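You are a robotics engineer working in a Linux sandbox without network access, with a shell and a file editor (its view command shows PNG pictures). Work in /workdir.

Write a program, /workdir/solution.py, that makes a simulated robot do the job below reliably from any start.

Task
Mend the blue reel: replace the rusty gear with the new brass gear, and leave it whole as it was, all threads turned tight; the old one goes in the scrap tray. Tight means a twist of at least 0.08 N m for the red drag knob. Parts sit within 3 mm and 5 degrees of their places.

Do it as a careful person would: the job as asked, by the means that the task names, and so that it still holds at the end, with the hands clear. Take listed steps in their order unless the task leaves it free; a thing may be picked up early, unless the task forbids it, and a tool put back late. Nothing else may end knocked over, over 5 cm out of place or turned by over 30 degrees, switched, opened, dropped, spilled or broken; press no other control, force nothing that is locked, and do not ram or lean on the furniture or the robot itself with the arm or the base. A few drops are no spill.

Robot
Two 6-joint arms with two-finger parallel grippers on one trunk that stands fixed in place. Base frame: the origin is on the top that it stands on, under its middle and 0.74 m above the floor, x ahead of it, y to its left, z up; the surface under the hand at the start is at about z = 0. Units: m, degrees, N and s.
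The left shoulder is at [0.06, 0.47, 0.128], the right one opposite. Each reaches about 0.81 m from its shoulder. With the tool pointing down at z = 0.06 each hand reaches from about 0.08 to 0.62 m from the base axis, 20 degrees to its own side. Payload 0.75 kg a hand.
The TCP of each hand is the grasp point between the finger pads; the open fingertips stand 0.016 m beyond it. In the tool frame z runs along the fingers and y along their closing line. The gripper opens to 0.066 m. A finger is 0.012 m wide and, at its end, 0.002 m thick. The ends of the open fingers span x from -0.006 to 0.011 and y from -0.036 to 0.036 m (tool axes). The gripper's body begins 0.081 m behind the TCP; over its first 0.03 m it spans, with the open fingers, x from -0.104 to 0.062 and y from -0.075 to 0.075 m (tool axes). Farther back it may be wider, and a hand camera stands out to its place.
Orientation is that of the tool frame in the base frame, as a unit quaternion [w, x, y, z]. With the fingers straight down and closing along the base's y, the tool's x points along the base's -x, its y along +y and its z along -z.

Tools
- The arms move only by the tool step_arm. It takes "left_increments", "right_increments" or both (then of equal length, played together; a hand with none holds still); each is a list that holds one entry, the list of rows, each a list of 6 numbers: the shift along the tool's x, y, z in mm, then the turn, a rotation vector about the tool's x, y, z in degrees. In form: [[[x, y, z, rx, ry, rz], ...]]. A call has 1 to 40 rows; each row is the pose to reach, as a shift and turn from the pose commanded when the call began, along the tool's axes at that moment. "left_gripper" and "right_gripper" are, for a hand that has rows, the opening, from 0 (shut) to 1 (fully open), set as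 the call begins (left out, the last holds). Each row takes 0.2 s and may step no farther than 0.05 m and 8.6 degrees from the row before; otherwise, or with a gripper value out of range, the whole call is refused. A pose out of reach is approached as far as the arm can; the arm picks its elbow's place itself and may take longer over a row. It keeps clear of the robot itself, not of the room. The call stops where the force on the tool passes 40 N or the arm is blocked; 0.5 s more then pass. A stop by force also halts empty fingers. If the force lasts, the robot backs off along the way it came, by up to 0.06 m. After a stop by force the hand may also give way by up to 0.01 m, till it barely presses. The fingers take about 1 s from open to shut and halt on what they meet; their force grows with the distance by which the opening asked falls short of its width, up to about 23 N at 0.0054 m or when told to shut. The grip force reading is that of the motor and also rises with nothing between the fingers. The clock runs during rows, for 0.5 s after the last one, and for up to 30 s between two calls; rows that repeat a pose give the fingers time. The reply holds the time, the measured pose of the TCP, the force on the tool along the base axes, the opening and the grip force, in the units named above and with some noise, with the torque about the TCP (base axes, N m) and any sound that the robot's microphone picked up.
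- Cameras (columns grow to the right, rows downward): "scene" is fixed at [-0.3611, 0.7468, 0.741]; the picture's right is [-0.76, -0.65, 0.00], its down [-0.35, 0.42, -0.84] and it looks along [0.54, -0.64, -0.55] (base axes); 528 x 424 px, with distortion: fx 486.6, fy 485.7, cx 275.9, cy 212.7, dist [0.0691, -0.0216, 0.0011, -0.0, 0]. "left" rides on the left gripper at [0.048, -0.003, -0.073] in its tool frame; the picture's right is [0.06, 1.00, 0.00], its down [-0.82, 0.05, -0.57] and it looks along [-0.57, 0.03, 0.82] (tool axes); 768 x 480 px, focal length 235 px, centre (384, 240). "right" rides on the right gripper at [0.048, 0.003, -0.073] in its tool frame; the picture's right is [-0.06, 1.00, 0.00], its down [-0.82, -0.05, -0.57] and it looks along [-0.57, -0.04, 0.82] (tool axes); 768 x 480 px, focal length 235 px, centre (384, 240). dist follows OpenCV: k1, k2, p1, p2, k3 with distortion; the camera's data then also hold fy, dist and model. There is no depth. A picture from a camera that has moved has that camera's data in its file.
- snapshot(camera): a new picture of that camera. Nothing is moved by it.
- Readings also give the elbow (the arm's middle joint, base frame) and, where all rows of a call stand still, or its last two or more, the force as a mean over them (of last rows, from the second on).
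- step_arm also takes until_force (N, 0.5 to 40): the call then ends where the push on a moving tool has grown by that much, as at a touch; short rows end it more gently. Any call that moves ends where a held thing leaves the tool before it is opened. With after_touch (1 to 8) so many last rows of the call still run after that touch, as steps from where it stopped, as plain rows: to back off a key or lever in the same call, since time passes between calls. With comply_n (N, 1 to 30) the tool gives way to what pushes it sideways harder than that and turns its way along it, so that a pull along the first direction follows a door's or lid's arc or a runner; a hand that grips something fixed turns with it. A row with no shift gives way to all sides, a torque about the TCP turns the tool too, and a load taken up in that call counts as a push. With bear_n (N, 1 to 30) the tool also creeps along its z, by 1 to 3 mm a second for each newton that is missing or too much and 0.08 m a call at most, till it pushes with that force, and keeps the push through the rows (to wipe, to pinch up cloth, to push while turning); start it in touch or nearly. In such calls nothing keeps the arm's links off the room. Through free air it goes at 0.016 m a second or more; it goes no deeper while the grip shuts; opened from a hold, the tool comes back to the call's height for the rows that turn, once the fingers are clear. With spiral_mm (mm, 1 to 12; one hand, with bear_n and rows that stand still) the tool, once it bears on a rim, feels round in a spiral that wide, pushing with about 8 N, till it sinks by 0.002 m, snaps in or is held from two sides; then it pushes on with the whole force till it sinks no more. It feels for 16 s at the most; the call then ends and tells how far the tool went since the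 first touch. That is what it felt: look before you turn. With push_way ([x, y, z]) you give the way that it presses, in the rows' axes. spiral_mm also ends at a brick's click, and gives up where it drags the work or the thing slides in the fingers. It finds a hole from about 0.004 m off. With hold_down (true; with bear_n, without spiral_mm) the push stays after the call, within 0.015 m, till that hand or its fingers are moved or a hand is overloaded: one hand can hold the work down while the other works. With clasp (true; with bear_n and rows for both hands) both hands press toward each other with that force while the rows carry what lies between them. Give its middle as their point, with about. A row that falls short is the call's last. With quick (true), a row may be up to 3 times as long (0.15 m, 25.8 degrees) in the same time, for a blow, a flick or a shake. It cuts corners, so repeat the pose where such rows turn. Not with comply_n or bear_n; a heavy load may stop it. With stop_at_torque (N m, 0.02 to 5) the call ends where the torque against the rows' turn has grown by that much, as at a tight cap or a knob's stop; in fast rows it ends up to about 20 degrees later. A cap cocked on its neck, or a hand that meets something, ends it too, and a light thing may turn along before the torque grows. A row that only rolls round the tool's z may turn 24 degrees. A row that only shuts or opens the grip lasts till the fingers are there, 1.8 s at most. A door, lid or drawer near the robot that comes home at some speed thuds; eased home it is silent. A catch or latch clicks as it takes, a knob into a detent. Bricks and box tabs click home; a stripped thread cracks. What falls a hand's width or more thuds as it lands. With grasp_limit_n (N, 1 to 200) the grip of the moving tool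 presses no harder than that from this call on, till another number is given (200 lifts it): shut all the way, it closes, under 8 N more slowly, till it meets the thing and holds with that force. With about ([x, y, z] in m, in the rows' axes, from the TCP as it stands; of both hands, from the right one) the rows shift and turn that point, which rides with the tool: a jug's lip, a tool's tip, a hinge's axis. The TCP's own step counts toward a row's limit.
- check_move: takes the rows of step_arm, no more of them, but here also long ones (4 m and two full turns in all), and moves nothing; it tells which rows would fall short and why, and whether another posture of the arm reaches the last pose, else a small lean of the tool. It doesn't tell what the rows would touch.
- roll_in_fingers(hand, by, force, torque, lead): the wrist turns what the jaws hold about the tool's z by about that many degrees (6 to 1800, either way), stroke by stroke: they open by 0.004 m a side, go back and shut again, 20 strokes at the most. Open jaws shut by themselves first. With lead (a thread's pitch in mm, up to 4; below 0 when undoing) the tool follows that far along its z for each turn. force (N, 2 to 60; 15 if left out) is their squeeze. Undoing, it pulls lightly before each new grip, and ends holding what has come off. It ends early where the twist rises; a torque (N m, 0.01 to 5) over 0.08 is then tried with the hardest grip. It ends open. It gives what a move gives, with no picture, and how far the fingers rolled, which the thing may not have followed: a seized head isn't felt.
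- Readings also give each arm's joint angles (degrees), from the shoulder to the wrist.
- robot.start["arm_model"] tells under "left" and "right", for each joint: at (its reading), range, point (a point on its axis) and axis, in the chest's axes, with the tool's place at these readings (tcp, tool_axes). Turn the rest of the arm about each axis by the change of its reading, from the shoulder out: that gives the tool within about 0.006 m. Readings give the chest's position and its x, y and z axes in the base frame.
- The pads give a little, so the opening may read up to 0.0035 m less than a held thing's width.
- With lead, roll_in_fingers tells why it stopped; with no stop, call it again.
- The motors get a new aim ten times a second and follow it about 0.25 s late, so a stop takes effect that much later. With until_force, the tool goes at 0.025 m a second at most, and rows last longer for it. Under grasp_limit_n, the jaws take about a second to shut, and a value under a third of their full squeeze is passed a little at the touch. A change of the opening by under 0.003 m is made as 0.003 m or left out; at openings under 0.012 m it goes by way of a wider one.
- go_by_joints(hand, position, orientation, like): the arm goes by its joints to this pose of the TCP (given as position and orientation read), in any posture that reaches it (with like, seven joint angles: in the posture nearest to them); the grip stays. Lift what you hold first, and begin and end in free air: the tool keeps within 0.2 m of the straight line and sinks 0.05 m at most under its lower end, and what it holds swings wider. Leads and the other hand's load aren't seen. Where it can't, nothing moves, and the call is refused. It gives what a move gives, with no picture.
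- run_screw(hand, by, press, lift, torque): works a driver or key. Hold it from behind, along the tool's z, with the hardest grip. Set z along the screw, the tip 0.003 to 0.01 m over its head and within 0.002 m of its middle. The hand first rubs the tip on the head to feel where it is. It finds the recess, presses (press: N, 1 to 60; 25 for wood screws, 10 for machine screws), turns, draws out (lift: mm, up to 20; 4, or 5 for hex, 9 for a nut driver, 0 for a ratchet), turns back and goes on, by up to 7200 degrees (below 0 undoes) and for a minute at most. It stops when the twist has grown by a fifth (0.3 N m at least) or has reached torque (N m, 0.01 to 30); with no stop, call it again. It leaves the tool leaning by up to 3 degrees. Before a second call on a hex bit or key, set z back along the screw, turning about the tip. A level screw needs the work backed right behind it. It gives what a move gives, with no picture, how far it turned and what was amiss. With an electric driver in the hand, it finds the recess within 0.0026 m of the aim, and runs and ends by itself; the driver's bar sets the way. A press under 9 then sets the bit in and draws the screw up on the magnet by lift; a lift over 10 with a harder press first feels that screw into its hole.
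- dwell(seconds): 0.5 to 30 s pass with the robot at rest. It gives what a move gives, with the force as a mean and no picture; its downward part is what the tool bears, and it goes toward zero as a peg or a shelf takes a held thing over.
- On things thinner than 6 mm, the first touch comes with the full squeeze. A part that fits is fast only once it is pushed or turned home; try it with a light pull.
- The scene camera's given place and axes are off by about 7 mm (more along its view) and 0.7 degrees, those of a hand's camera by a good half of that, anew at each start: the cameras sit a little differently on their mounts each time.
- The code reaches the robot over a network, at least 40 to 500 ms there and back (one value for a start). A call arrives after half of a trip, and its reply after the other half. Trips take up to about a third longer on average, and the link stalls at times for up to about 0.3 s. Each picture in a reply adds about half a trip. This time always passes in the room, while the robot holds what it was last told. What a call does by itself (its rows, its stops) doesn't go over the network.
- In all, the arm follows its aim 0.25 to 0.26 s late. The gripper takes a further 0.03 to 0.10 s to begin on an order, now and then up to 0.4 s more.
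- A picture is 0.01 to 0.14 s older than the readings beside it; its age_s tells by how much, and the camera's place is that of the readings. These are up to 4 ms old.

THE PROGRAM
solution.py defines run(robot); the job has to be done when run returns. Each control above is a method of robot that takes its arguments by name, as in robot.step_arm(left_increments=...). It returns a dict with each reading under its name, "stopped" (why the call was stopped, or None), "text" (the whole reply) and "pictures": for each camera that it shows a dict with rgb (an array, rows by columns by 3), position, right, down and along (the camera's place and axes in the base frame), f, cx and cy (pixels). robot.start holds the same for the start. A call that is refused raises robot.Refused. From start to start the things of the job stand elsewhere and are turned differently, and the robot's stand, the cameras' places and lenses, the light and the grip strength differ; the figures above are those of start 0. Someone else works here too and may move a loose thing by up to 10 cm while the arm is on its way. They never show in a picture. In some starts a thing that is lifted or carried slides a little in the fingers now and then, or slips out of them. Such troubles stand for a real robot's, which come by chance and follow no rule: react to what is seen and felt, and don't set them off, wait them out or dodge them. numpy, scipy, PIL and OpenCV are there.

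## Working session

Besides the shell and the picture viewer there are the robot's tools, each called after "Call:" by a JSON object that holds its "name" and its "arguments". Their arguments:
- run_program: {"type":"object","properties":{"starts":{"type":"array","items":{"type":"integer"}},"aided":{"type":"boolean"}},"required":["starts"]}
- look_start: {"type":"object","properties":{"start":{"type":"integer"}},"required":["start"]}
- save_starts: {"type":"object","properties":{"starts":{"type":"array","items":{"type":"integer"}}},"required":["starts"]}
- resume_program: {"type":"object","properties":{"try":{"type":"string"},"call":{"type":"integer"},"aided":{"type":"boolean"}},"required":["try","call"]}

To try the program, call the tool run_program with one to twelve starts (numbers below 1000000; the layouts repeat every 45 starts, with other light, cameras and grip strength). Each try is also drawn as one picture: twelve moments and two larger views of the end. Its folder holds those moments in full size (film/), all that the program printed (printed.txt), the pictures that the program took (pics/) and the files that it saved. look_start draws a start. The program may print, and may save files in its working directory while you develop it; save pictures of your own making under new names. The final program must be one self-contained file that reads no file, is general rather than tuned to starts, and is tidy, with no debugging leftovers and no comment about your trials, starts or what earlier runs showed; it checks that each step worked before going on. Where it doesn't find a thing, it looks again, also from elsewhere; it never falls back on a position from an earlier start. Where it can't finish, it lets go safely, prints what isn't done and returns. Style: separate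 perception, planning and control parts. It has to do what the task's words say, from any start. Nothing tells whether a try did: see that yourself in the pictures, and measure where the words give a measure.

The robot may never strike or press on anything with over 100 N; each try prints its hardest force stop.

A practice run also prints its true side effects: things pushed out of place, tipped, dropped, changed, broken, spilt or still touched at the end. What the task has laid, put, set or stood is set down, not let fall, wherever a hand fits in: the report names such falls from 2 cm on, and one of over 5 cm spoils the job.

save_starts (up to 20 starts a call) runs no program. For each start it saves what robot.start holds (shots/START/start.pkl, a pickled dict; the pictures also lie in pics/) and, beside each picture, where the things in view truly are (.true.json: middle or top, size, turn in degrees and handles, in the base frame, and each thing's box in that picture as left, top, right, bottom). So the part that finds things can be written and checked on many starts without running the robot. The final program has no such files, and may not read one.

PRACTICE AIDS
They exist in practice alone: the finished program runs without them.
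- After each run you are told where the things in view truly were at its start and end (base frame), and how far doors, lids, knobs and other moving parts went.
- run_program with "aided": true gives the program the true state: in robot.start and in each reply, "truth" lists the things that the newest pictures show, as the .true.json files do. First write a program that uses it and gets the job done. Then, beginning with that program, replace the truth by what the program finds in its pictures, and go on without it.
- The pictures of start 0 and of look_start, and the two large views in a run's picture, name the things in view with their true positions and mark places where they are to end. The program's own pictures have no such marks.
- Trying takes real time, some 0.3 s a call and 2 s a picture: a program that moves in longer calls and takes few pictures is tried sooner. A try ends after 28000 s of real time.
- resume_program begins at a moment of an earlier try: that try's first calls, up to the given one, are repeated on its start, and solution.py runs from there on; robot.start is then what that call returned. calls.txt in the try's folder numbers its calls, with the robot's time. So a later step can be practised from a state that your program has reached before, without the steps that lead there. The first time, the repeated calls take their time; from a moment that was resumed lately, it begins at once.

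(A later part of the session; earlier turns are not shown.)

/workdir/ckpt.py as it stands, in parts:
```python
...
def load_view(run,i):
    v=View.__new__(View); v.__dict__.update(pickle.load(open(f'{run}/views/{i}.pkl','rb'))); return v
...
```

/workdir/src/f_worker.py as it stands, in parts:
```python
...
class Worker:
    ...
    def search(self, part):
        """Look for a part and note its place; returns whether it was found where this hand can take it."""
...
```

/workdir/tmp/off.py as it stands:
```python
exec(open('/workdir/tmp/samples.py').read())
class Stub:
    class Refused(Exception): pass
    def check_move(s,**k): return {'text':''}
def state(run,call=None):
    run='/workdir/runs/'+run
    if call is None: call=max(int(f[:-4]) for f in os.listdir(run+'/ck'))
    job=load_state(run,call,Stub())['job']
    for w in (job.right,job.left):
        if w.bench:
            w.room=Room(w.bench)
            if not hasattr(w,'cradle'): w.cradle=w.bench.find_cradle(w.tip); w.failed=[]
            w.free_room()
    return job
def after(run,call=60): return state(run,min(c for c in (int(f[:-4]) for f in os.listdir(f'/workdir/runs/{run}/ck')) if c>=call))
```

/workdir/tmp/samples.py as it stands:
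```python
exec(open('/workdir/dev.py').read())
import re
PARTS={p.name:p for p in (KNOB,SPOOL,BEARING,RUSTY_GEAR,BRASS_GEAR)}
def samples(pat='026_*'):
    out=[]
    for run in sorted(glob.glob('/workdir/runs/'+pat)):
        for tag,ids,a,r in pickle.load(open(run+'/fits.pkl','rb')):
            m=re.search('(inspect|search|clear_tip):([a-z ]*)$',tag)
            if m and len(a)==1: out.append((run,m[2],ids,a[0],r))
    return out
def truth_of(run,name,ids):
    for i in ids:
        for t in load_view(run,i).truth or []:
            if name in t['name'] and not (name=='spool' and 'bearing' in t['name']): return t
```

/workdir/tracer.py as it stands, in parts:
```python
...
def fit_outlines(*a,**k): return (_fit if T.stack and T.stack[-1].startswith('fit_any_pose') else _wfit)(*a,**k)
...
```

Call:
{"name": "run_program", "arguments": {"starts": [142,144,131,121,219,138,139,134], "aided": true}}

```text
start 142: the program ran to its end; ended at 764 s after 435 calls; force stops 0; side effects: none; picture: runs/050_start142/film.png
truly, at the start (base frame, m): brass gear middle [0.189, 0.265, 0.01], turned -115.0 degrees; gold spool middle [0.155, -0.05, 0.133], turned -90.0 degrees; red drag knob middle [0.155, -0.05, 0.169], turned -90.0 degrees; surf scrap top [0.135, -0.241, 0.004], turned -125.0 degrees; leaflet middle [0.416, -0.211, 0.133], turned -76.0 degrees; blue reel middle [0.169, -0.029, 0.091], turned -90.0 degrees; scrap tray middle [0.135, -0.241, 0.011], turned -125.0 degrees; reel cradle middle [0.155, -0.05, 0.02], turned -90.0 degrees
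truly, at the end (base frame, m): brass gear middle [0.155, -0.05, 0.116], turned 156.0 degrees; spool bearing middle [0.155, -0.05, 0.125], turned -91.0 degrees; gold spool middle [0.155, -0.05, 0.133], turned -91.0 degrees; red drag knob middle [0.155, -0.05, 0.169], turned -37.0 degrees; rusty gear middle [0.134, -0.241, 0.01], turned -25.0 degrees; surf scrap top [0.135, -0.241, 0.004], turned -125.0 degrees; leaflet middle [0.416, -0.211, 0.133], turned -76.0 degrees; scrap tray middle [0.135, -0.241, 0.011], turned -125.0 degrees; service mat middle [0.1, 0.21, 0.002], turned -110.0 degrees; blue reel middle [0.169, -0.029, 0.091], turned -91.0 degrees; reel cradle middle [0.155, -0.05, 0.02], turned -90.0 degrees
The reel is mended.

start 144: the program ran to its end; ended at 1155 s after 549 calls; force stops 0; side effects: none; picture: runs/050_start144/film.png
truly, at the start (base frame, m): brass gear middle [0.081, 0.301, 0.01], turned -82.0 degrees; gold spool middle [0.155, -0.05, 0.133], turned -90.0 degrees; red drag knob middle [0.155, -0.05, 0.169], turned -90.0 degrees; surf scrap top [0.132, -0.284, 0.004], turned -82.0 degrees; leaflet middle [0.447, -0.225, 0.133], turned -89.0 degrees; blue reel middle [0.169, -0.029, 0.091], turned -90.0 degrees; scrap tray middle [0.132, -0.284, 0.011], turned -82.0 degrees; reel cradle middle [0.155, -0.05, 0.02], turned -90.0 degrees; service mat middle [0.12, 0.207, 0.002], turned -88.0 degrees
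truly, at the end (base frame, m): brass gear middle [0.155, -0.05, 0.116], turned -73.0 degrees; spool bearing middle [0.155, -0.05, 0.125], turned -91.0 degrees; gold spool middle [0.155, -0.05, 0.133], turned -90.0 degrees; red drag knob middle [0.155, -0.05, 0.169], turned 20.0 degrees; rusty gear middle [0.133, -0.284, 0.01], turned -118.0 degrees; surf scrap top [0.132, -0.284, 0.004], turned -82.0 degrees; scrap tray middle [0.132, -0.284, 0.011], turned -82.0 degrees; leaflet middle [0.447, -0.225, 0.133], turned -89.0 degrees; service mat middle [0.12, 0.207, 0.002], turned -88.0 degrees; blue reel middle [0.169, -0.03, 0.091], turned -91.0 degrees; reel cradle middle [0.155, -0.05, 0.02], turned -90.0 degrees
Trouble: the left arm stopped in row 6 (left hand): the held thing left the tool; the commanded pose is now the measured one.
The reel is mended.

start 131: the program ran to its end; ended at 994 s after 448 calls; force stops 0; side effects: none; picture: runs/050_start131/film.png
truly, at the start (base frame, m): brass gear middle [0.19, 0.2, 0.01], turned -145.0 degrees; gold spool middle [0.155, -0.05, 0.133], turned -90.0 degrees; red drag knob middle [0.155, -0.05, 0.169], turned -90.0 degrees; surf scrap top [0.125, -0.226, 0.004], turned -86.0 degrees; leaflet middle [0.446, -0.205, 0.133], turned -80.0 degrees; blue reel middle [0.169, -0.029, 0.091], turned -90.0 degrees; scrap tray middle [0.125, -0.226, 0.011], turned -86.0 degrees; reel cradle middle [0.155, -0.05, 0.02], turned -90.0 degrees; service mat middle [0.131, 0.213, 0.002], turned -92.0 degrees
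truly, at the end (base frame, m): brass gear middle [0.155, -0.05, 0.116], turned -162.0 degrees; spool bearing middle [0.155, -0.05, 0.125], turned -90.0 degrees; gold spool middle [0.155, -0.05, 0.133], turned -91.0 degrees; red drag knob middle [0.155, -0.05, 0.169], turned -39.0 degrees; rusty gear middle [0.121, -0.226, 0.01], turned -150.0 degrees; surf scrap top [0.125, -0.226, 0.004], turned -86.0 degrees; service mat middle [0.131, 0.213, 0.002], turned -92.0 degrees; scrap tray middle [0.125, -0.226, 0.011], turned -86.0 degrees; leaflet middle [0.446, -0.205, 0.133], turned -80.0 degrees; blue reel middle [0.169, -0.03, 0.091], turned -91.0 degrees; reel cradle middle [0.155, -0.05, 0.02], turned -90.0 degrees
The reel is mended.

start 121: the program ran to its end; ended at 923 s after 441 calls; force stops 0; side effects: none; picture: runs/050_start121/film.png
truly, at the start (base frame, m): brass gear middle [0.223, 0.228, 0.01], turned 31.0 degrees; gold spool middle [0.155, 0.0, 0.133], turned -90.0 degrees; red drag knob middle [0.155, 0.0, 0.169], turned -90.0 degrees; surf scrap top [0.085, -0.231, 0.004], turned -67.0 degrees; blue reel middle [0.168, 0.021, 0.091], turned -90.0 degrees; leaflet middle [0.469, -0.122, 0.133], turned -84.0 degrees; reel cradle middle [0.155, 0.0, 0.02], turned -90.0 degrees; scrap tray middle [0.085, -0.231, 0.011], turned -67.0 degrees; service mat middle [0.14, 0.261, 0.002], turned -68.0 degrees
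truly, at the end (base frame, m): brass gear middle [0.155, 0.001, 0.116], turned 7.0 degrees; spool bearing middle [0.155, 0.0, 0.125], turned -89.0 degrees; gold spool middle [0.155, 0.001, 0.133], turned -90.0 degrees; red drag knob middle [0.155, 0.0, 0.169], turned -37.0 degrees; rusty gear middle [0.084, -0.232, 0.01], turned -123.0 degrees; surf scrap top [0.085, -0.231, 0.004], turned -67.0 degrees; service mat middle [0.14, 0.261, 0.002], turned -68.0 degrees; scrap tray middle [0.085, -0.231, 0.011], turned -67.0 degrees; leaflet middle [0.469, -0.122, 0.133], turned -84.0 degrees; blue reel middle [0.169, 0.021, 0.091], turned -91.0 degrees
The reel is mended.

start 219: the program ran to its end; ended at 785 s after 449 calls; force stops 0; side effects: none; picture: runs/050_start219/film.png
truly, at the start (base frame, m): brass gear middle [0.259, 0.172, 0.006], turned -100.0 degrees; gold spool middle [0.155, -0.05, 0.133], turned -90.0 degrees; red drag knob middle [0.155, -0.05, 0.169], turned -90.0 degrees; surf scrap top [0.144, -0.25, 0.004], turned -88.0 degrees; leaflet middle [0.403, -0.185, 0.133], turned -90.0 degrees; scrap tray middle [0.144, -0.25, 0.011], turned -88.0 degrees; blue reel middle [0.169, -0.029, 0.091], turned -90.0 degrees; reel cradle middle [0.155, -0.05, 0.02], turned -90.0 degrees
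truly, at the end (base frame, m): brass gear middle [0.155, -0.05, 0.116], turned -125.0 degrees; gold spool middle [0.155, -0.05, 0.133], turned -91.0 degrees; red drag knob middle [0.155, -0.05, 0.169], turned -26.0 degrees; rusty gear middle [0.143, -0.252, 0.01], turned -146.0 degrees; surf scrap top [0.144, -0.25, 0.004], turned -88.0 degrees; scrap tray middle [0.144, -0.25, 0.011], turned -88.0 degrees; leaflet middle [0.403, -0.185, 0.133], turned -90.0 degrees; service mat middle [0.088, 0.209, 0.002], turned -95.0 degrees; blue reel middle [0.169, -0.03, 0.091], turned -91.0 degrees; reel cradle middle [0.155, -0.05, 0.02], turned -90.0 degrees
The reel is mended.

start 138: the program ran to its end; ended at 1379 s after 624 calls; force stops 0; side effects: none; picture: runs/050_start138/film.png
truly, at the start (base frame, m): brass gear middle [0.229, 0.393, 0.006], turned -67.0 degrees; gold spool middle [0.155, 0.0, 0.133], turned -90.0 degrees; red drag knob middle [0.155, 0.0, 0.169], turned -90.0 degrees; leaflet middle [0.428, -0.164, 0.133], turned -75.0 degrees; blue reel middle [0.168, 0.021, 0.091], turned -90.0 degrees; reel cradle middle [0.155, 0.0, 0.02], turned -90.0 degrees; scrap tray middle [0.139, -0.203, 0.011], turned -96.0 degrees; service mat middle [0.121, 0.233, 0.002], turned -92.0 degrees
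truly, at the end (base frame, m): brass gear middle [0.155, 0.0, 0.116], turned -108.0 degrees; spool bearing middle [0.155, 0.0, 0.125], turned -90.0 degrees; gold spool middle [0.155, 0.0, 0.133], turned -91.0 degrees; red drag knob middle [0.155, 0.0, 0.169], turned -98.0 degrees; rusty gear middle [0.14, -0.204, 0.01], turned -145.0 degrees; surf scrap top [0.139, -0.203, 0.004], turned -96.0 degrees; service mat middle [0.121, 0.233, 0.002], turned -92.0 degrees; scrap tray middle [0.139, -0.203, 0.011], turned -96.0 degrees; leaflet middle [0.428, -0.164, 0.133], turned -75.0 degrees; blue reel middle [0.169, 0.021, 0.091], turned -91.0 degrees
Trouble: the fingers do not hold the brass gear.
Trouble: the drag knob has not gone all the way down.
The reel is mended.

start 139: the program ran to its end; ended at 1079 s after 534 calls; force stops 0; side effects: none; picture: runs/050_start139/film.png
truly, at the start (base frame, m): brass gear middle [0.097, 0.149, 0.01], turned -41.0 degrees; gold spool middle [0.155, -0.05, 0.133], turned -90.0 degrees; red drag knob middle [0.155, -0.05, 0.169], turned -90.0 degrees; surf scrap top [0.13, -0.288, 0.004], turned -71.0 degrees; leaflet middle [0.464, -0.188, 0.133], turned -88.0 degrees; scrap tray middle [0.13, -0.288, 0.011], turned -71.0 degrees; blue reel middle [0.169, -0.029, 0.091], turned -90.0 degrees
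truly, at the end (base frame, m): brass gear middle [0.155, -0.05, 0.116], turned -39.0 degrees; spool bearing middle [0.155, -0.05, 0.125], turned -92.0 degrees; gold spool middle [0.155, -0.05, 0.133], turned -112.0 degrees; red drag knob middle [0.155, -0.05, 0.169], turned -38.0 degrees; rusty gear middle [0.128, -0.287, 0.01], turned -98.0 degrees; surf scrap top [0.13, -0.288, 0.004], turned -71.0 degrees; scrap tray middle [0.13, -0.288, 0.011], turned -71.0 degrees; service mat middle [0.092, 0.223, 0.002], turned -56.0 degrees; leaflet middle [0.464, -0.188, 0.133], turned -88.0 degrees; blue reel middle [0.169, -0.03, 0.091], turned -91.0 degrees; reel cradle middle [0.155, -0.05, 0.02], turned -90.0 degrees
Trouble: the spool has slid off the shaft.
The reel is mended.

start 134: the program ran to its end; ended at 782 s after 444 calls; force stops 0; side effects: none; picture: runs/050_start134/film.png
truly, at the start (base frame, m): brass gear middle [0.246, 0.261, 0.006], turned 157.0 degrees; gold spool middle [0.155, 0.0, 0.133], turned -90.0 degrees; red drag knob middle [0.155, 0.0, 0.169], turned -90.0 degrees; surf scrap top [0.161, -0.214, 0.004], turned -65.0 degrees; leaflet middle [0.439, -0.141, 0.133], turned -101.0 degrees; blue reel middle [0.168, 0.021, 0.091], turned -90.0 degrees; reel cradle middle [0.155, 0.0, 0.02], turned -90.0 degrees; scrap tray middle [0.161, -0.214, 0.011], turned -65.0 degrees; service mat middle [0.131, 0.266, 0.002], turned -91.0 degrees
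truly, at the end (base frame, m): brass gear middle [0.155, 0.0, 0.116], turned 125.0 degrees; spool bearing middle [0.155, 0.0, 0.125], turned -94.0 degrees; gold spool middle [0.155, 0.0, 0.133], turned -91.0 degrees; red drag knob middle [0.155, 0.0, 0.169], turned -35.0 degrees; rusty gear middle [0.162, -0.214, 0.01], turned -121.0 degrees; surf scrap top [0.161, -0.214, 0.004], turned -65.0 degrees; service mat middle [0.131, 0.266, 0.002], turned -91.0 degrees; scrap tray middle [0.161, -0.214, 0.011], turned -65.0 degrees; leaflet middle [0.439, -0.141, 0.133], turned -101.0 degrees; blue reel middle [0.169, 0.02, 0.091], turned -91.0 degrees
The reel is mended.
```

```bash
cd /workdir; for r in 142 144 131 121 219 138 139 134; do echo "== $r"; grep -E "touch_down|> set_down" runs/050_start$r/log.txt | sed -e 's/  */ /g' | paste - - | cut -c1-150; done
```

```text
== 142
 240 > set_down [ 228.1 -326. 3.8] 45 0 	 252 < touch_down excess -0.9 force [-1.6, -1.5, 18.7]
 274 > set_down [ 276.1 -410. 3.8] 15 0 	 286 < touch_down excess -0.8 force [-0.5, -4.1, 22.3]
 309 > set_down [ 48.1 -182. 3.8] 120 0 	 322 < touch_down excess -1.6 force [0.4, -3.6, 21.9]
 370 > set_down [ 132. -244. 7.8] 142.3 0 	 383 < touch_down excess -2.5 force [0.7, -3.8, 23.2]
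== 144
 274 > set_down [ 252.3 -206. 0.5] 75 0 	 285 < touch_down excess 2.3 force [-0.7, 1.9, 18.1]
 309 > set_down [ 264.3 -314. 0.5] 30 0 	 321 < touch_down excess 2.3 force [-3.3, 0.6, 22.5]
 346 > set_down [ 48.3 -182. 0.5] 120 0 	 360 < touch_down excess 0.4 force [-0.8, -2.9, 20.7]
 415 > set_down [ 132. -283. 4.5] 49.02 0 	 428 < touch_down excess 0.0 force [0.0, -4.4, 24.4]
 506 > set_down [239.9 266. 4.1] -45 -18 	 521 < touch_down excess -0.6 force [4.7, -3.8, 18.8]
 684 > set_down [239.9 278. 4.1] -45 20.48 	 700 < touch_down excess 0.5 force [0.8, 2.7, 19.6]
== 131
 291 > set_down [ 240.1 -217.9 2.3] 60 0 	 307 < touch_down excess -3.7 force [1.0, 4.9, 18.7]
 334 > set_down [ 252.1 -313.9 2.3] 45 0 	 350 < touch_down excess -3.0 force [-0.4, -1.4, 22.8]
 387 > set_down [ 252.1 -433.9 2.3] 15 0 	 404 < touch_down excess -3.3 force [-5.9, -1.2, 25.3]
 466 > set_down [ 117. -226. 6.3] 16.86 0 	 483 < touch_down excess -2.2 force [-1.7, 1.2, 21.0]
== 121
 281 > set_down [ 216.4 -157.9 4.6] 60 0 	 296 < touch_down excess -3.0 force [-0.5, 5.5, 18.0]
 322 > set_down [288.4 -97.9 4.6] 15 0 	 337 < touch_down excess -2.2 force [1.2, 2.3, 14.1]
 364 > set_down [ 204.4 -229.9 4.6] 60 0 	 380 < touch_down excess -2.5 force [0.2, 0.4, 21.4]
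 438 > set_down [ 81. -232. 8.6] 45.05 0 	 454 < touch_down excess -2.3 force [1.2, -1.4, 24.1]
== 219
 239 > set_down [ 227.9 -362.2 3.2] 90 0 	 252 < touch_down excess -3.8 force [-2.4, -4.9, 26.9]
 273 > set_down [ 251.9 -470.2 3.2] -15 0 	 287 < touch_down excess -3.4 force [-4.7, -0.9, 28.1]
 310 > set_down [ 239.9 -230.2 3.2] 90 0 	 322 < touch_down excess -3.7 force [2.0, 1.6, 17.4]
 378 > set_down [ 132. -250. 7.2] 21.87 0 	 391 < touch_down excess -3.6 force [2.2, -1.6, 22.0]
== 138
 271 > set_down [ 264.2 -158.1 2.6] 105 0 	 284 < touch_down excess 1.0 force [0.9, 2.6, 19.1]
 307 > set_down [ 264.2 -278.1 2.6] 45 0 	 320 < touch_down excess -0.1 force [-2.4, -0.7, 21.6]
 345 > set_down [ 192.2 -326.1 2.6] 45 0 	 359 < touch_down excess 0.9 force [-0.7, -4.4, 26.3]
 416 > set_down [ 144. -208. 6.6] 22.27 0 	 430 < touch_down excess -0.2 force [-0.6, -1.1, 20.7]
== 139
 270 > set_down [ 228.1 -206. 4.6] 60 0 	 284 < touch_down excess -1.3 force [0.3, -0.3, 21.5]
 308 > set_down [ 276.1 -290. 4.6] 45 0 	 321 < touch_down excess -0.8 force [0.3, 2.9, 23.1]
 346 > set_down [ 48.1 -182. 4.6] 120 0 	 360 < touch_down excess -2.6 force [-1.1, -3.4, 18.4]
 414 > set_down [ 126. -283. 8.6] 70.58 0 	 429 < touch_down excess -2.9 force [-0.8, -5.2, 25.5]
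 722 > set_down [ 276.1 -290. 4.6] 45 0 	 734 < touch_down excess -0.2 force [-2.2, -3.0, 17.5]
== 134
 240 > set_down [ 276.4 -158. 2. ] 75 0 	 252 < touch_down excess 0.9 force [-3.8, -6.6, 8.8]
 273 > set_down [ 48.4 -266. 2. ] 90 0 	 285 < touch_down excess 0.2 force [-3.2, -3.4, 26.6]
 311 > set_down [ 204.4 -338. 2. ] 45 0 	 325 < touch_down excess -1.8 force [-4.1, -4.9, 38.5]
 376 > set_down [ 168. -217. 6.] 46.96 0 	 388 < touch_down excess 0.4 force [0.4, -0.3, 20.1]
```

```bash
cd /workdir && grep -n '!!' runs/050_start13[89]/log.txt | cut -c1-150; t=$(grep '!! ' runs/050_start139/log.txt | head -1 | awk '{print $1}'); W=190 tmp/lt 050_start139 $((t-70)) $((t+5));  grep -A40 "> thread_on" runs/050_start139/log.txt | grep dip | head -30
```

```text
runs/050_start138/log.txt:291:  509   !! grip the fingers do not hold the brass gear
runs/050_start139/log.txt:441:  718   !! thread_on the spool has slid off the shaft
 652 < move [146.6 -40.4 208.8] err [-0.8 0.5 -0.7] gap 0.0551
 664 < move [144.9 -39.1 208.4] err [-1.1 -0.4 -1.1] gap 0.0551
 672 < move [149.7 -39.6 208.7] err [0.2 -0.2 -0.7] gap 0.0551
 682 < move [147. -37.2 208.6] err [0.8 -0.5 -0.8] gap 0.0551
 687 < move [148.1 -41.7 208.9] err [-1.2 -0.3 -0.5] gap 0.0551
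 695 < move [149.6 -38.4 208.1] err [-0.5 -0.9 -1.3] gap 0.0551
 703 < move [144.3 -39.8 209.2] err [-1.1 0.8 -0.2] gap 0.0551
 710 < move [148.5 -36.5 210.2] err [-0. -0.9 0.8] gap 0.0551
 714 < move [146.8 -43.1 208.1] err [-0.3 -0.5 -1.3] gap 0.0551
 716 > load_has_shifted 
 716 TRUE gold spool [156. -49. 165. 3.]
 716 < fit_outlines views [73] from [144.9 -48.9 141.8] t1.9 -> ([146.3 -44.5 141.7] t1.9, 0.555)
 716 < load_has_shifted True spool true tilt [3]
 718 < move [147.5 -40.8 215.6] err [0.1 0.3 -1.9] gap 0.0551
 718 !! thread_on the spool has slid off the shaft
 718 > recover #358
 722 > put_aside 
 722 < choose_place ([276.1 -290. 4.6], 45) leans {np.float64(0.0)} room 25
 722 > set_down [276.1 -290. 4.6] 45 0 
  515    < dip stays 5.0 off [-1.7 -0.7]
  531    < dip stays 1.4 off [ 0.9 -0.6]
  587    < dip stays 4.6 off [-0.7  0.3]
  591    < dip stays 0.6 off [0.5 0.7]
  639    < dip stays 8.3 off [0.2 1.1]
  645    < dip stays 6.6 off [-0.3  1.3]
  650    < dip stays 6.4 off [ 0.3 -0. ]
  662    < dip stays 6.5 off [0.5 1.1]
  670    < dip stays 6.5 off [-0.4  0.7]
  680    < dip stays 6.4 off [0.5 0.8]
  685    < dip stays 6.4 off [0.1 0.4]
  693    < dip stays 6.5 off [-0.1 -0. ]
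  701    < dip stays 6.5 off [0.1 0.8]
  708    < dip stays 6.6 off [0.5 0. ]
  712    < dip stays 6.3 off [0.4 0.3]
  716    < dip stays -2.6 off [0.2 0.4]
  850    < dip stays 4.0 off [-1.3  0.1]
  854    < dip stays -0.9 off [0.5 1.3]
  901    < dip stays 4.6 off [-0.3  0.8]
  907    < dip stays 2.3 off [0.4 0.2]
```

```bash
cd /workdir && W=190 tmp/lt 050_start139 600 646 | tail -22; W=190 tmp/lt 050_start139 835 860; for r in 050_start{142,144,131,121,219,138,139,134} 045_start{117,120,215,216,217,218,219,224}; do awk -v r=$r '/> put_on_shaft/{n=0} /> pick_up/{part=$4} /> see_held/{getline a; while(a !~ /fit_outlines/){getline a}; sub(/.*from /,"",a); gsub(/  +/," ",a); if(part=="spool") printf "%s %s", r, a; f=(part=="spool")} /< dip/{if(f){printf " %s",$5}} /> load_has_shifted|!! thread_on/{if(f){print ""; f=0}}' runs/$r/log.txt; done
```

```text
 606 > examine spool [276.3 -288.6 53.8] t180.0 
 615 < travel [247.5 -260.6 126.5] err [0.8 -1.7 -2.2] gap 0.0656
 617 < move [304.3 -316.7 128.1] err [-1.7 1.7 -0.6] gap 0.0656
 619 < move [273.6 -287.8 111.4] err [-2.7 0.9 -2.4] gap 0.0656
 619 < fit_outlines views [69, 70, 71] from [275.3 -289.7 3.8] t0.0 -> ([275.5 -289.6 3.8] t0.0, 0.647)
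 621 < move [275.5 -287.5 113.2] err [-1.1 1. -0.5] gap 0.0656
 624 < move [275.2 -288.4 92.7] err [-1. -0.4 -0.8] gap 0.0656
 626 < move [275.4 -288.8 73.3] err [-1.2 -0.2 -0.5] gap 0.0656
 626 < feel_way True
 626 > grip spool [275.5 -289.6 3.8] t0.0 (45, 0) 0.0022 
 627 < move [275.7 -289.4 52.5] err [-0.9 -0.9 -1.2] gap 0.0656
 628 < grip held [0.1 0.9 48.2] t179.7 lean 0
 630 < move [277.5 -289. 110.8] err [1.2 0.5 -1.2] gap 0.0551
 630 > put_on_shaft #312
 630 > thread_on 
 635 < travel [146.3 -45.5 239.9] err [-0.2 -0.4 0.3] gap 0.0551
 635 > see_held 
 635 TRUE gold spool [155. -52. 211. 1.]
 635 < fit_outlines views [72] from [145.5 -45.4 191.7] t0.4 -> ([143.9 -52.4 191.7] t0.4, 0.3255)
 635 < see_held held [7.3 1. 48.2] t179.7 lean 0
 637 < move [143.3 -37.9 207.5] err [-0.2 -0.8 -0.2] gap 0.0551
 641 < move [147.5 -38.6 208.] err [-0.3 0.4 -1.4] gap 0.0551
 835 < move [281. -286.9 92.5] err [-0.4 -0.7 -0.] gap 0.0659
 836 < move [279.5 -285.3 73.] err [-1.4 0.5 -0.] gap 0.0659
 836 < feel_way True
 836 > grip spool [280.2 -287.1 3.1] t0.0 0.0022 
 838 < move [279.1 -286. 52.9] err [-1.8 -0.2 -0.2] gap 0.0659
 840 < grip held [0.1 -1.4 49.5] t179.9 lean 0
 841 < move [280.2 -285.2 112.3] err [0.9 1. -0.3] gap 0.0559
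 841 > put_on_shaft #410
 841 > thread_on 
 846 < travel [144.4 -45.8 244.4] err [0. -1.3 3.5] gap 0.0554
 846 > see_held 
 846 TRUE gold spool [154. -50. 219. 0.]
 846 < fit_outlines views [84] from [146. -46.3 194.9] t0.4 -> ([144.5 -44.5 194.9] t0.4, 0.6614)
 846 < see_held held [-1.3 0.5 49.5] t179.9 lean 0
 849 < move [139.9 -46.1 208.7] err [-1.7 -0.6 -0.3] gap 0.0554
 852 < move [145.7 -45.5 204.9] err [-0.4 0. -1.5] gap 0.0554
 854 > load_has_shifted 
 854 TRUE gold spool [155. -48. 166. 2.]
 854 < fit_outlines views [85] from [146. -44.5 143.6] t2.2 -> ([146.1 -45. 143.6] t2.2, 0.5905)
 854 < load_has_shifted False spool true tilt [2]
 854 > slide_home spool 
 857 < move [146.8 -43.6 158.] err [0. -0.3 1.7] gap 0.0554
050_start142 [151. -51.9 190.5] t0.3 -> ([150. -52.1 190.5] t0.3, 0.6497) 5.0 -0.6
050_start144 [151.8 -48.2 190.2] t0.5 -> ([151.7 -47.4 190.2] t0.5, 0.7052) 3.6 -1.5
050_start131 [149.2 -47.2 188. ] t0.5 -> ([147.6 -47.7 188. ] t0.5, 0.5996) 5.5 0.2
050_start121 [152.2 0.2 188.1] t0.4 -> ([151. 0. 188.1] t0.4, 0.6289) 5.6 1.1
050_start219 [144.7 -49. 187.3] t0.3 -> ([144.6 -49.1 187.3] t0.3, 0.6183) 4.8 0.8
050_start138 [162.9 -2.7 191.7] t0.5 -> ([162.6 -2.6 191.7] t0.5, 0.6725) 5.5 -1.7
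050_start139 [145.5 -45.4 191.7] t0.4 -> ([143.9 -52.4 191.7] t0.4, 0.3255) 8.3 6.6 6.4 6.5 6.5 6.4 6.4 6.5 6.5 6.6 6.3 -2.6
050_start139 [146. -46.3 194.9] t0.4 -> ([144.5 -44.5 194.9] t0.4, 0.6614) 4.0 -0.9
050_start134 [164.1 -3.2 191.4] t0.2 -> ([166.8 -3.9 191.4] t0.2, 0.6838) 5.2 0.2
045_start117 [154.6 -53.9 194.7] t0.1 -> ([154.1 -55.3 194.7] t0.1, 0.4644) 9.6 -0.5
045_start120 [157.7 -48.9 191.6] t0.1 -> ([157. -49.5 191.6] t0.1, 0.6883) 4.5 6.6 6.5 6.6 6.5 6.6 6.5 6.6 6.3 0.6
045_start215 [157.3 -50.6 190.7] t0.4 -> ([157.7 -51.1 190.7] t0.4, 0.6663) 4.8 -0.1
045_start216 [141.7 -45. 186. ] t0.3 -> ([141.2 -45.2 186. ] t0.3, 0.6868) 4.0 -0.6
045_start217 [161.7 -55. 189.9] t0.1 -> ([163.2 -56.5 189.9] t0.1, 0.6672) 4.9 0.5
045_start218 [154.5 -39.6 189.8] t0.5 -> ([152.5 -42.2 189.8] t0.5, 0.3892) 9.0 6.8 6.5 6.3 6.5 6.6 6.4 6.5 6.3 6.4 5.9 -1.3
045_start219 [137.6 -51.6 189.1] t0.3 -> ([137.6 -52.7 189.1] t0.3, 0.3962) 8.6 6.7 6.6 6.7 6.5 6.5 6.4 6.5 6.5 6.5 6.4 6.2
045_start219 [143.3 -49.4 188.3] t0.2 -> ([142.3 -49.5 188.2] t0.2, 0.6362) 4.7 0.6
045_start224 [163.1 -2.2 191.6] t0.1 -> ([163. -3.5 191.6] t0.1, 0.4299) 8.9 -0.6
```

```bash
cd /workdir && cat ckpt.py | head -60; cat > tmp/h1.py <<'EOF'
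exec(open('/workdir/tmp/off.py').read())
import re
for r in ['050_start%d'%n for n in (142,144,131,121,219,138,139,134)]+['045_start%d'%n for n in (117,120,215,216,217,218,219,224)]:
    run='/workdir/runs/'+r; fits=pickle.load(open(run+'/fits.pkl','rb')); log=open(run+'/log.txt').read()
    for tag,ids,a,res in fits:
        if tag.endswith('see_held'):
            v=load_view(run,ids[0]); part=min((KNOB,SPOOL,BEARING,BRASS_GEAR),key=lambda p:abs(2*p.radius-0.0013-v.gap))
            m=re.search(r'views \[%d\].*?dip stays (\S+)'%ids[0],log,re.S)
            out=[]
            for hs in (0,0.003):
                p,s=fit_outlines(part.outlines,[v],a[0],0.007,hs); out.append(f'{((p[:3,3]-a[0][:3,3])*1e3).round(1)} {s:.2f}')
            print(part.name[:5],r,'stays',m and m.group(1),*out,sep='  ')
EOF
python3 tmp/h1.py | sort
```

```text
# development: saving and loading of views and program state
import pickle,shutil,os
def save_view(v): pickle.dump(dict(v.__dict__),open(f'views/{v.id}.pkl','wb'))
def load_view(run,i):
    v=View.__new__(View); v.__dict__.update(pickle.load(open(f'{run}/views/{i}.pkl','rb'))); return v
def save_state(path,state):
    class Pk(pickle.Pickler):
        def persistent_id(s,o):
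            if isinstance(o,type) and globals().get(o.__name__) is o and o.__name__ in ('Repair','Worker','Hand','Chain','ArmModel','Place','Reel','Tray','Cradle'): return ('name',o.__name__)
            if isinstance(o,Part): return ('name',[k for k,x in globals().items() if x is o and k.isupper()][0])
            if type(o).__name__=='Counted': return ('robot',)
            if isinstance(o,Bench): return ('bench',o.made_from,[(v.pose,v.tool) for v in o.views])
            if type(o).__name__=='Room': return ('none',)
            if isinstance(o,dict) and 'pictures' in o: return ('value',{k:x for k,x in o.items() if k not in('pictures','truth')})
    Pk(open(path,'wb')).dump(state)
def load_state(run,call,robot=None,copy=False):
    class Un(pickle.Unpickler):
        def persistent_load(s,p):
            if p[0]=='name': return globals()[p[1]]
            if p[0]=='robot': return robot
            if p[0]=='value': return p[1]
            if p[0]=='bench':
                views=[load_view(run,i) for i in p[1][0]]
                for v,(pose,tool) in zip(views,p[2]):
                    v.pose,v.tool=pose,tool
                    if copy: save_view(v)
                b=Bench(views,p[1][1]); b.made_from=p[1]; return b
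    return Un(open(f'{run}/ck/{call}.pkl','rb')).load()
beari  045_start117  stays  4.7  [-0.4 -0.2 -0. ] 0.33  [-0.3  0.1 -0.6] 0.33
beari  045_start117  stays  5.2  [ 0.  -0.8 -0. ] 0.29  [ 0.1 -0.5 -0.7] 0.29
beari  045_start120  stays  4.2  [-0.  0. -0.] 0.38  [-0.1 -0.1  0.2] 0.38
beari  045_start215  stays  4.9  [ 0.9 -1.   0. ] 0.18  [ 1.5  1.6 -5.1] 0.29
beari  045_start215  stays  4.9  [-0.4  0.2 -0. ] 0.32  [-0.4  0.4 -0.5] 0.32
beari  045_start216  stays  2.9  [-0.3  0.5  0. ] 0.41  [-0.4  0.   0.8] 0.41
beari  045_start217  stays  4.5  [-1.4  0.2 -0. ] 0.37  [-1.9  2.1  1.7] 0.38
beari  045_start217  stays  4.6  [-1.3  1.7 -0. ] 0.37  [-1.7  3.3  1.3] 0.37
beari  045_start218  stays  4.0  [ 0.8 -0.5 -0. ] 0.36  [ 0.7 -0.8  0.4] 0.36
beari  045_start219  stays  4.9  [ 0.  -1.7  0. ] 0.31  [ 0.1 -1.4 -0.6] 0.31
beari  045_start224  stays  7.0  [-0.6 -1.5 -0. ] 0.29  [-0.   0.9 -3.9] 0.36
beari  050_start121  stays  5.2  [ 0.4 -0.7  0. ] 0.32  [ 0.5 -0.3 -0.7] 0.33
beari  050_start131  stays  4.8  [-0.2 -1.4 -0. ] 0.40  [-0.2 -0.9 -0.9] 0.41
beari  050_start134  stays  2.6  [0.2 0.2 0. ] 0.36  [-0.2 -1.3  2.6] 0.39
beari  050_start138  stays  5.4  [-0.5  0.4  0. ] 0.38  [-0.5  0.6 -0.6] 0.38
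beari  050_start139  stays  4.6  [-1.9 -0.9 -0. ] 0.40  [-1.8 -0.2 -1.3] 0.41
beari  050_start142  stays  5.2  [-1.4 -0.3 -0. ] 0.28  [-1.1  0.4 -1.5] 0.29
beari  050_start144  stays  5.0  [-0.5 -0.2 -0. ] 0.37  [-0.4  0.5 -1.3] 0.38
beari  050_start219  stays  5.1  [ 0.7 -0.9 -0. ] 0.29  [ 0.8 -0.3 -1.1] 0.30
brass  045_start117  stays  5.8  [-0.9  2.3 -0. ] 0.57  [-0.8  1.5 -0.7] 0.58
brass  045_start120  stays  5.0  [-1.  -0.5 -0. ] 0.54  [-1.3  1.4  1.4] 0.54
brass  045_start120  stays  6.7  [ 1.8  2.6 -0. ] 0.53  [ 1.9  1.4 -1. ] 0.53
brass  045_start215  stays  4.3  [-0.6  0.9 -0. ] 0.59  [-0.2 -0.5 -1.1] 0.59
brass  045_start216  stays  5.1  [ 0.   0.9 -0. ] 0.55  [-0.3  3.2  1.7] 0.55
brass  045_start217  stays  5.4  [0.  1.3 0. ] 0.55  [ 0.2  0.1 -1. ] 0.56
brass  045_start218  stays  4.2  [-0.9 -1.5  0. ] 0.57  [-0.8 -1.8 -0.3] 0.57
brass  045_start219  stays  4.2  [-0.2 -0.4  0. ] 0.59  [-0.4  1.2  1.1] 0.59
brass  045_start224  stays  4.7  [-1.6 -0.1  0. ] 0.58  [-1.4 -0.8 -1.4] 0.58
brass  050_start121  stays  4.2  [ 0.2 -0.3 -0. ] 0.52  [ 0.3 -0.6 -0.6] 0.52
brass  050_start131  stays  3.7  [-0.7  0.5 -0. ] 0.62  [-0.3 -0.8 -1. ] 0.62
brass  050_start134  stays  4.8  [-1.1  0.1 -0. ] 0.55  [-1.1 -0.1 -0.3] 0.55
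brass  050_start138  stays  5.2  [ 0.8 -0.5 -0. ] 0.53  [ 1.4 -2.  -3.2] 0.54
brass  050_start139  stays  5.0  [-0.6  0.5  0. ] 0.59  [-0.6  0.5 -0. ] 0.59
brass  050_start142  stays  4.0  [ 0.6 -1.6  0. ] 0.58  [ 0.4 -0.6  0.7] 0.58
brass  050_start144  stays  5.3  [-1.2  2.4 -0. ] 0.59  [-0.6 -0.1 -2.3] 0.60
brass  050_start219  stays  5.0  [-1.1  0.2 -0. ] 0.60  [-1.3  1.   0.6] 0.60
drag   045_start117  stays  8.4  [ 0.4 -0.9 -0. ] 0.37  [ 0.5  0.7 -4. ] 0.52
drag   045_start120  stays  4.4  [-0.1  0.3 -0. ] 0.47  [-0.3 -0.4  1.4] 0.49
drag   045_start120  stays  4.5  [-0.3 -0.3 -0. ] 0.48  [-0.5 -1.2  1.6] 0.51
drag   045_start215  stays  6.3  [ 0.9 -0.5  0. ] 0.34  [ 1.8  0.8 -3.6] 0.51
drag   045_start216  stays  4.5  [ 0.4 -0.2  0. ] 0.49  [ 0.3 -0.8  1.2] 0.51
drag   045_start217  stays  6.0  [-0.3  0.1  0. ] 0.49  [-0.3  0.2 -0.2] 0.49
drag   045_start218  stays  3.5  [0.4 0.1 0. ] 0.46  [ 0.1 -0.9  2.2] 0.53
drag   045_start219  stays  9.0  [ 0.1 -0.9 -0. ] 0.36  [-0.1  0.7 -3.9] 0.51
drag   045_start224  stays  8.1  [ 0.4 -0.6 -0. ] 0.46  [ 0.4  0.5 -2.4] 0.53
drag   045_start224  stays  9.1  [ 0.1 -0.6  0. ] 0.38  [ 0.3  0.9 -3.6] 0.54
drag   050_start121  stays  4.9  [-0.2 -1.2 -0. ] 0.51  [-0.1 -1.1 -0.1] 0.51
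drag   050_start131  stays  4.8  [-1.5 -0.8 -0. ] 0.49  [-1.4 -0.9  0.2] 0.49
drag   050_start134  stays  4.0  [ 1.7  0.4 -0. ] 0.45  [ 1.5 -0.7  2.2] 0.51
drag   050_start138  stays  5.3  [-0.5  0.1 -0. ] 0.53  [-0.6  0.   0.2] 0.53
drag   050_start139  stays  4.6  [-0.5 -0.5 -0. ] 0.49  [-0.5 -0.3 -0.4] 0.49
drag   050_start142  stays  5.2  [-0.8  0.7  0. ] 0.50  [-0.7  1.  -0.6] 0.51
drag   050_start144  stays  3.5  [ 0.9 -0.9 -0. ] 0.45  [ 0.7 -2.   2.1] 0.52
drag   050_start219  stays  4.6  [ 0.3 -0.3 -0. ] 0.50  [ 0.3 -0.6  0.7] 0.50
spool  045_start117  stays  9.6  [-0.5 -1.4 -0. ] 0.46  [ 0.7  2.2 -6.2] 0.70
spool  045_start120  stays  4.5  [-0.7 -0.6 -0. ] 0.69  [-0.5  0.6 -1.5] 0.71
spool  045_start215  stays  4.8  [ 0.5 -0.6 -0. ] 0.67  [ 0.7  0.7 -1.7] 0.69
spool  045_start216  stays  4.0  [-0.5 -0.1  0. ] 0.69  [-0.3  0.7 -1. ] 0.70
spool  045_start217  stays  4.9  [ 1.5 -1.4  0. ] 0.67  [ 2.  -0.  -1.8] 0.70
spool  045_start218  stays  9.0  [-2.  -2.6 -0. ] 0.39  [-0.4  1.3 -7.2] 0.70
spool  045_start219  stays  4.7  [-0.9 -0.  -0. ] 0.64  [-0.6  1.5 -1.9] 0.68
spool  045_start219  stays  8.6  [-0.  -1.1 -0. ] 0.40  [ 0.8  2.9 -5.8] 0.68
spool  045_start224  stays  8.9  [-0.1 -1.3 -0. ] 0.43  [ 0.7  3.1 -5.7] 0.70
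spool  050_start121  stays  5.6  [-1.3 -0.2 -0. ] 0.63  [-0.9  1.7 -2.4] 0.69
spool  050_start131  stays  5.5  [-1.6 -0.5  0. ] 0.60  [-1.4  1.7 -3.2] 0.69
spool  050_start134  stays  5.2  [ 2.7 -0.7  0. ] 0.68  [ 3.   0.6 -1.7] 0.71
spool  050_start138  stays  5.5  [-0.3  0.1  0. ] 0.67  [ 0.1  1.5 -2.1] 0.71
spool  050_start139  stays  4.0  [-1.6  1.8 -0. ] 0.66  [-1.3  3.4 -1.9] 0.70
spool  050_start139  stays  8.3  [-1.5 -7.  -0. ] 0.33  [-0.   1.1 -7.8] 0.71
spool  050_start142  stays  5.0  [-1.  -0.2  0. ] 0.65  [-0.7  1.2 -2.1] 0.69
spool  050_start144  stays  3.6  [-0.   0.8  0. ] 0.71  [-0.1  0.5  0.4] 0.71
spool  050_start219  stays  4.8  [-0.2 -0.1 -0. ] 0.62  [ 0.2  1.7 -2.3] 0.68
```

```bash
cd /workdir && ls && cat tmp/ed.py && grep -n "touch_down" -n src/*.py && grep -n "def see_held" -A45 src/f_worker.py
```

```text
__pycache__
ba0.py
ba1.py
ckpt.py
dev.py
lib0.py
old
pics
runs
shots
solution.py
src
start0
tmp
tracer.py
def sub(f,a,b):
    f='/workdir/'+f; s=open(f).read(); assert s.count(a)==1,(f,a[:70],s.count(a)); open(f,'w').write(s.replace(a,b))
def between(f,a,b,new):
    f='/workdir/'+f; s=open(f).read(); i=s.index(a); j=s.index(b,i+1) if b else len(s); open(f,'w').write(s[:i]+new+s[j:])
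G='src/a_geometry.py'; V='src/b_views.py'; P='src/c_parts.py'; T='src/c_table.py'; D='src/d_plan.py'; H='src/e_hand.py'; W='src/f_worker.py'; J='src/g_job.py'
src/e_hand.py:233:    def touch_down(self, pose):
src/f_worker.py:301:            hand.touch_down(down)
201:    def see_held(self):
202-        """Measure where the load sits between the fingers; returns the camera's place in the tool frame."""
203-        view = self.hand.look()
204-        pose, score = fit_outlines(self.load.outlines, [view], self.hand.pose @ self.held, 0.007)
205-        if score < 0.7 * self.load.good_fit:
206-            self.held_well = False
207-            raise Trouble(f'the {self.load.name} does not sit in the fingers as it should')
208-        self.held = inv(self.hand.pose) @ pose
209-        return apply(inv(self.hand.pose), view.position)
210-
211-    def load_has_shifted(self):
212-        """Whether the load no longer shows where it was measured between the fingers."""
213-        expected = self.hand.pose @ self.held
214-        pose, score = fit_outlines(self.load.outlines, [self.hand.look()], expected, 0.007)
215-        share = 0.95 if self.load is KNOB else 0.4      # the shaft rights the other parts as they slide down
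216-        return score < share * self.load.good_fit or span(pose[:3, 3], expected[:3, 3]) > 3 * MM
217-
218-    # ---- taking
219-
220-    def holds(self, part, askew=False):
221-        """Whether the fingers stand as far apart as the part is wide."""
222-        widths = part.width(np.linspace(0, askew, 20)) - 1.3 * MM
223-        return widths.min() - 2.5 * MM < self.hand.gap < widths.max() + 2.5 * MM
224-
225-    def check_grip(self, part, askew=False):
226-        if not self.holds(part, askew):
227-            raise Trouble(f'the fingers do not hold the {part.name}')
228-
229-    def plan_grasp(self, part, pose, heading=None):
230-        """The heading, lean and shift at which to take a part, or None."""
231-        room = self.free_room((part.middle(pose), part.radius, part.extent(pose)))
232-        return choose_grasp(self.hand, room, part, pose, self.lean, self.failed) if heading is None else (heading, self.lean)
233-
234-    def grip(self, part, pose, grasp, tolerance):
235-        """Come down round a part with the opened fingers and shut them, which squares it unless it lies too askew."""
236-        hand, (heading, lean) = self.hand, grasp[:2]
237-        askew = askew_of(pose, heading) > SQUARING
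238-        hand.reach(grasp_pose(part, pose, *grasp), tolerance)
239-        hand.set_gap(0, relax=True)
240-        self.check_grip(part, askew)
241-        self.failed.clear()
242-        self.load, self.held_lean, self.held_well = part, lean, tilt_of(pose) < FALLEN
243-        if not askew:
244-            self.held_lean += pitch_of(pose, heading)
245-            pose = part.lying(part.middle(pose), turn('z', heading) @ turn('y', pitch_of(pose, heading)))
246-        self.held = inv(hand.pose) @ pose
```

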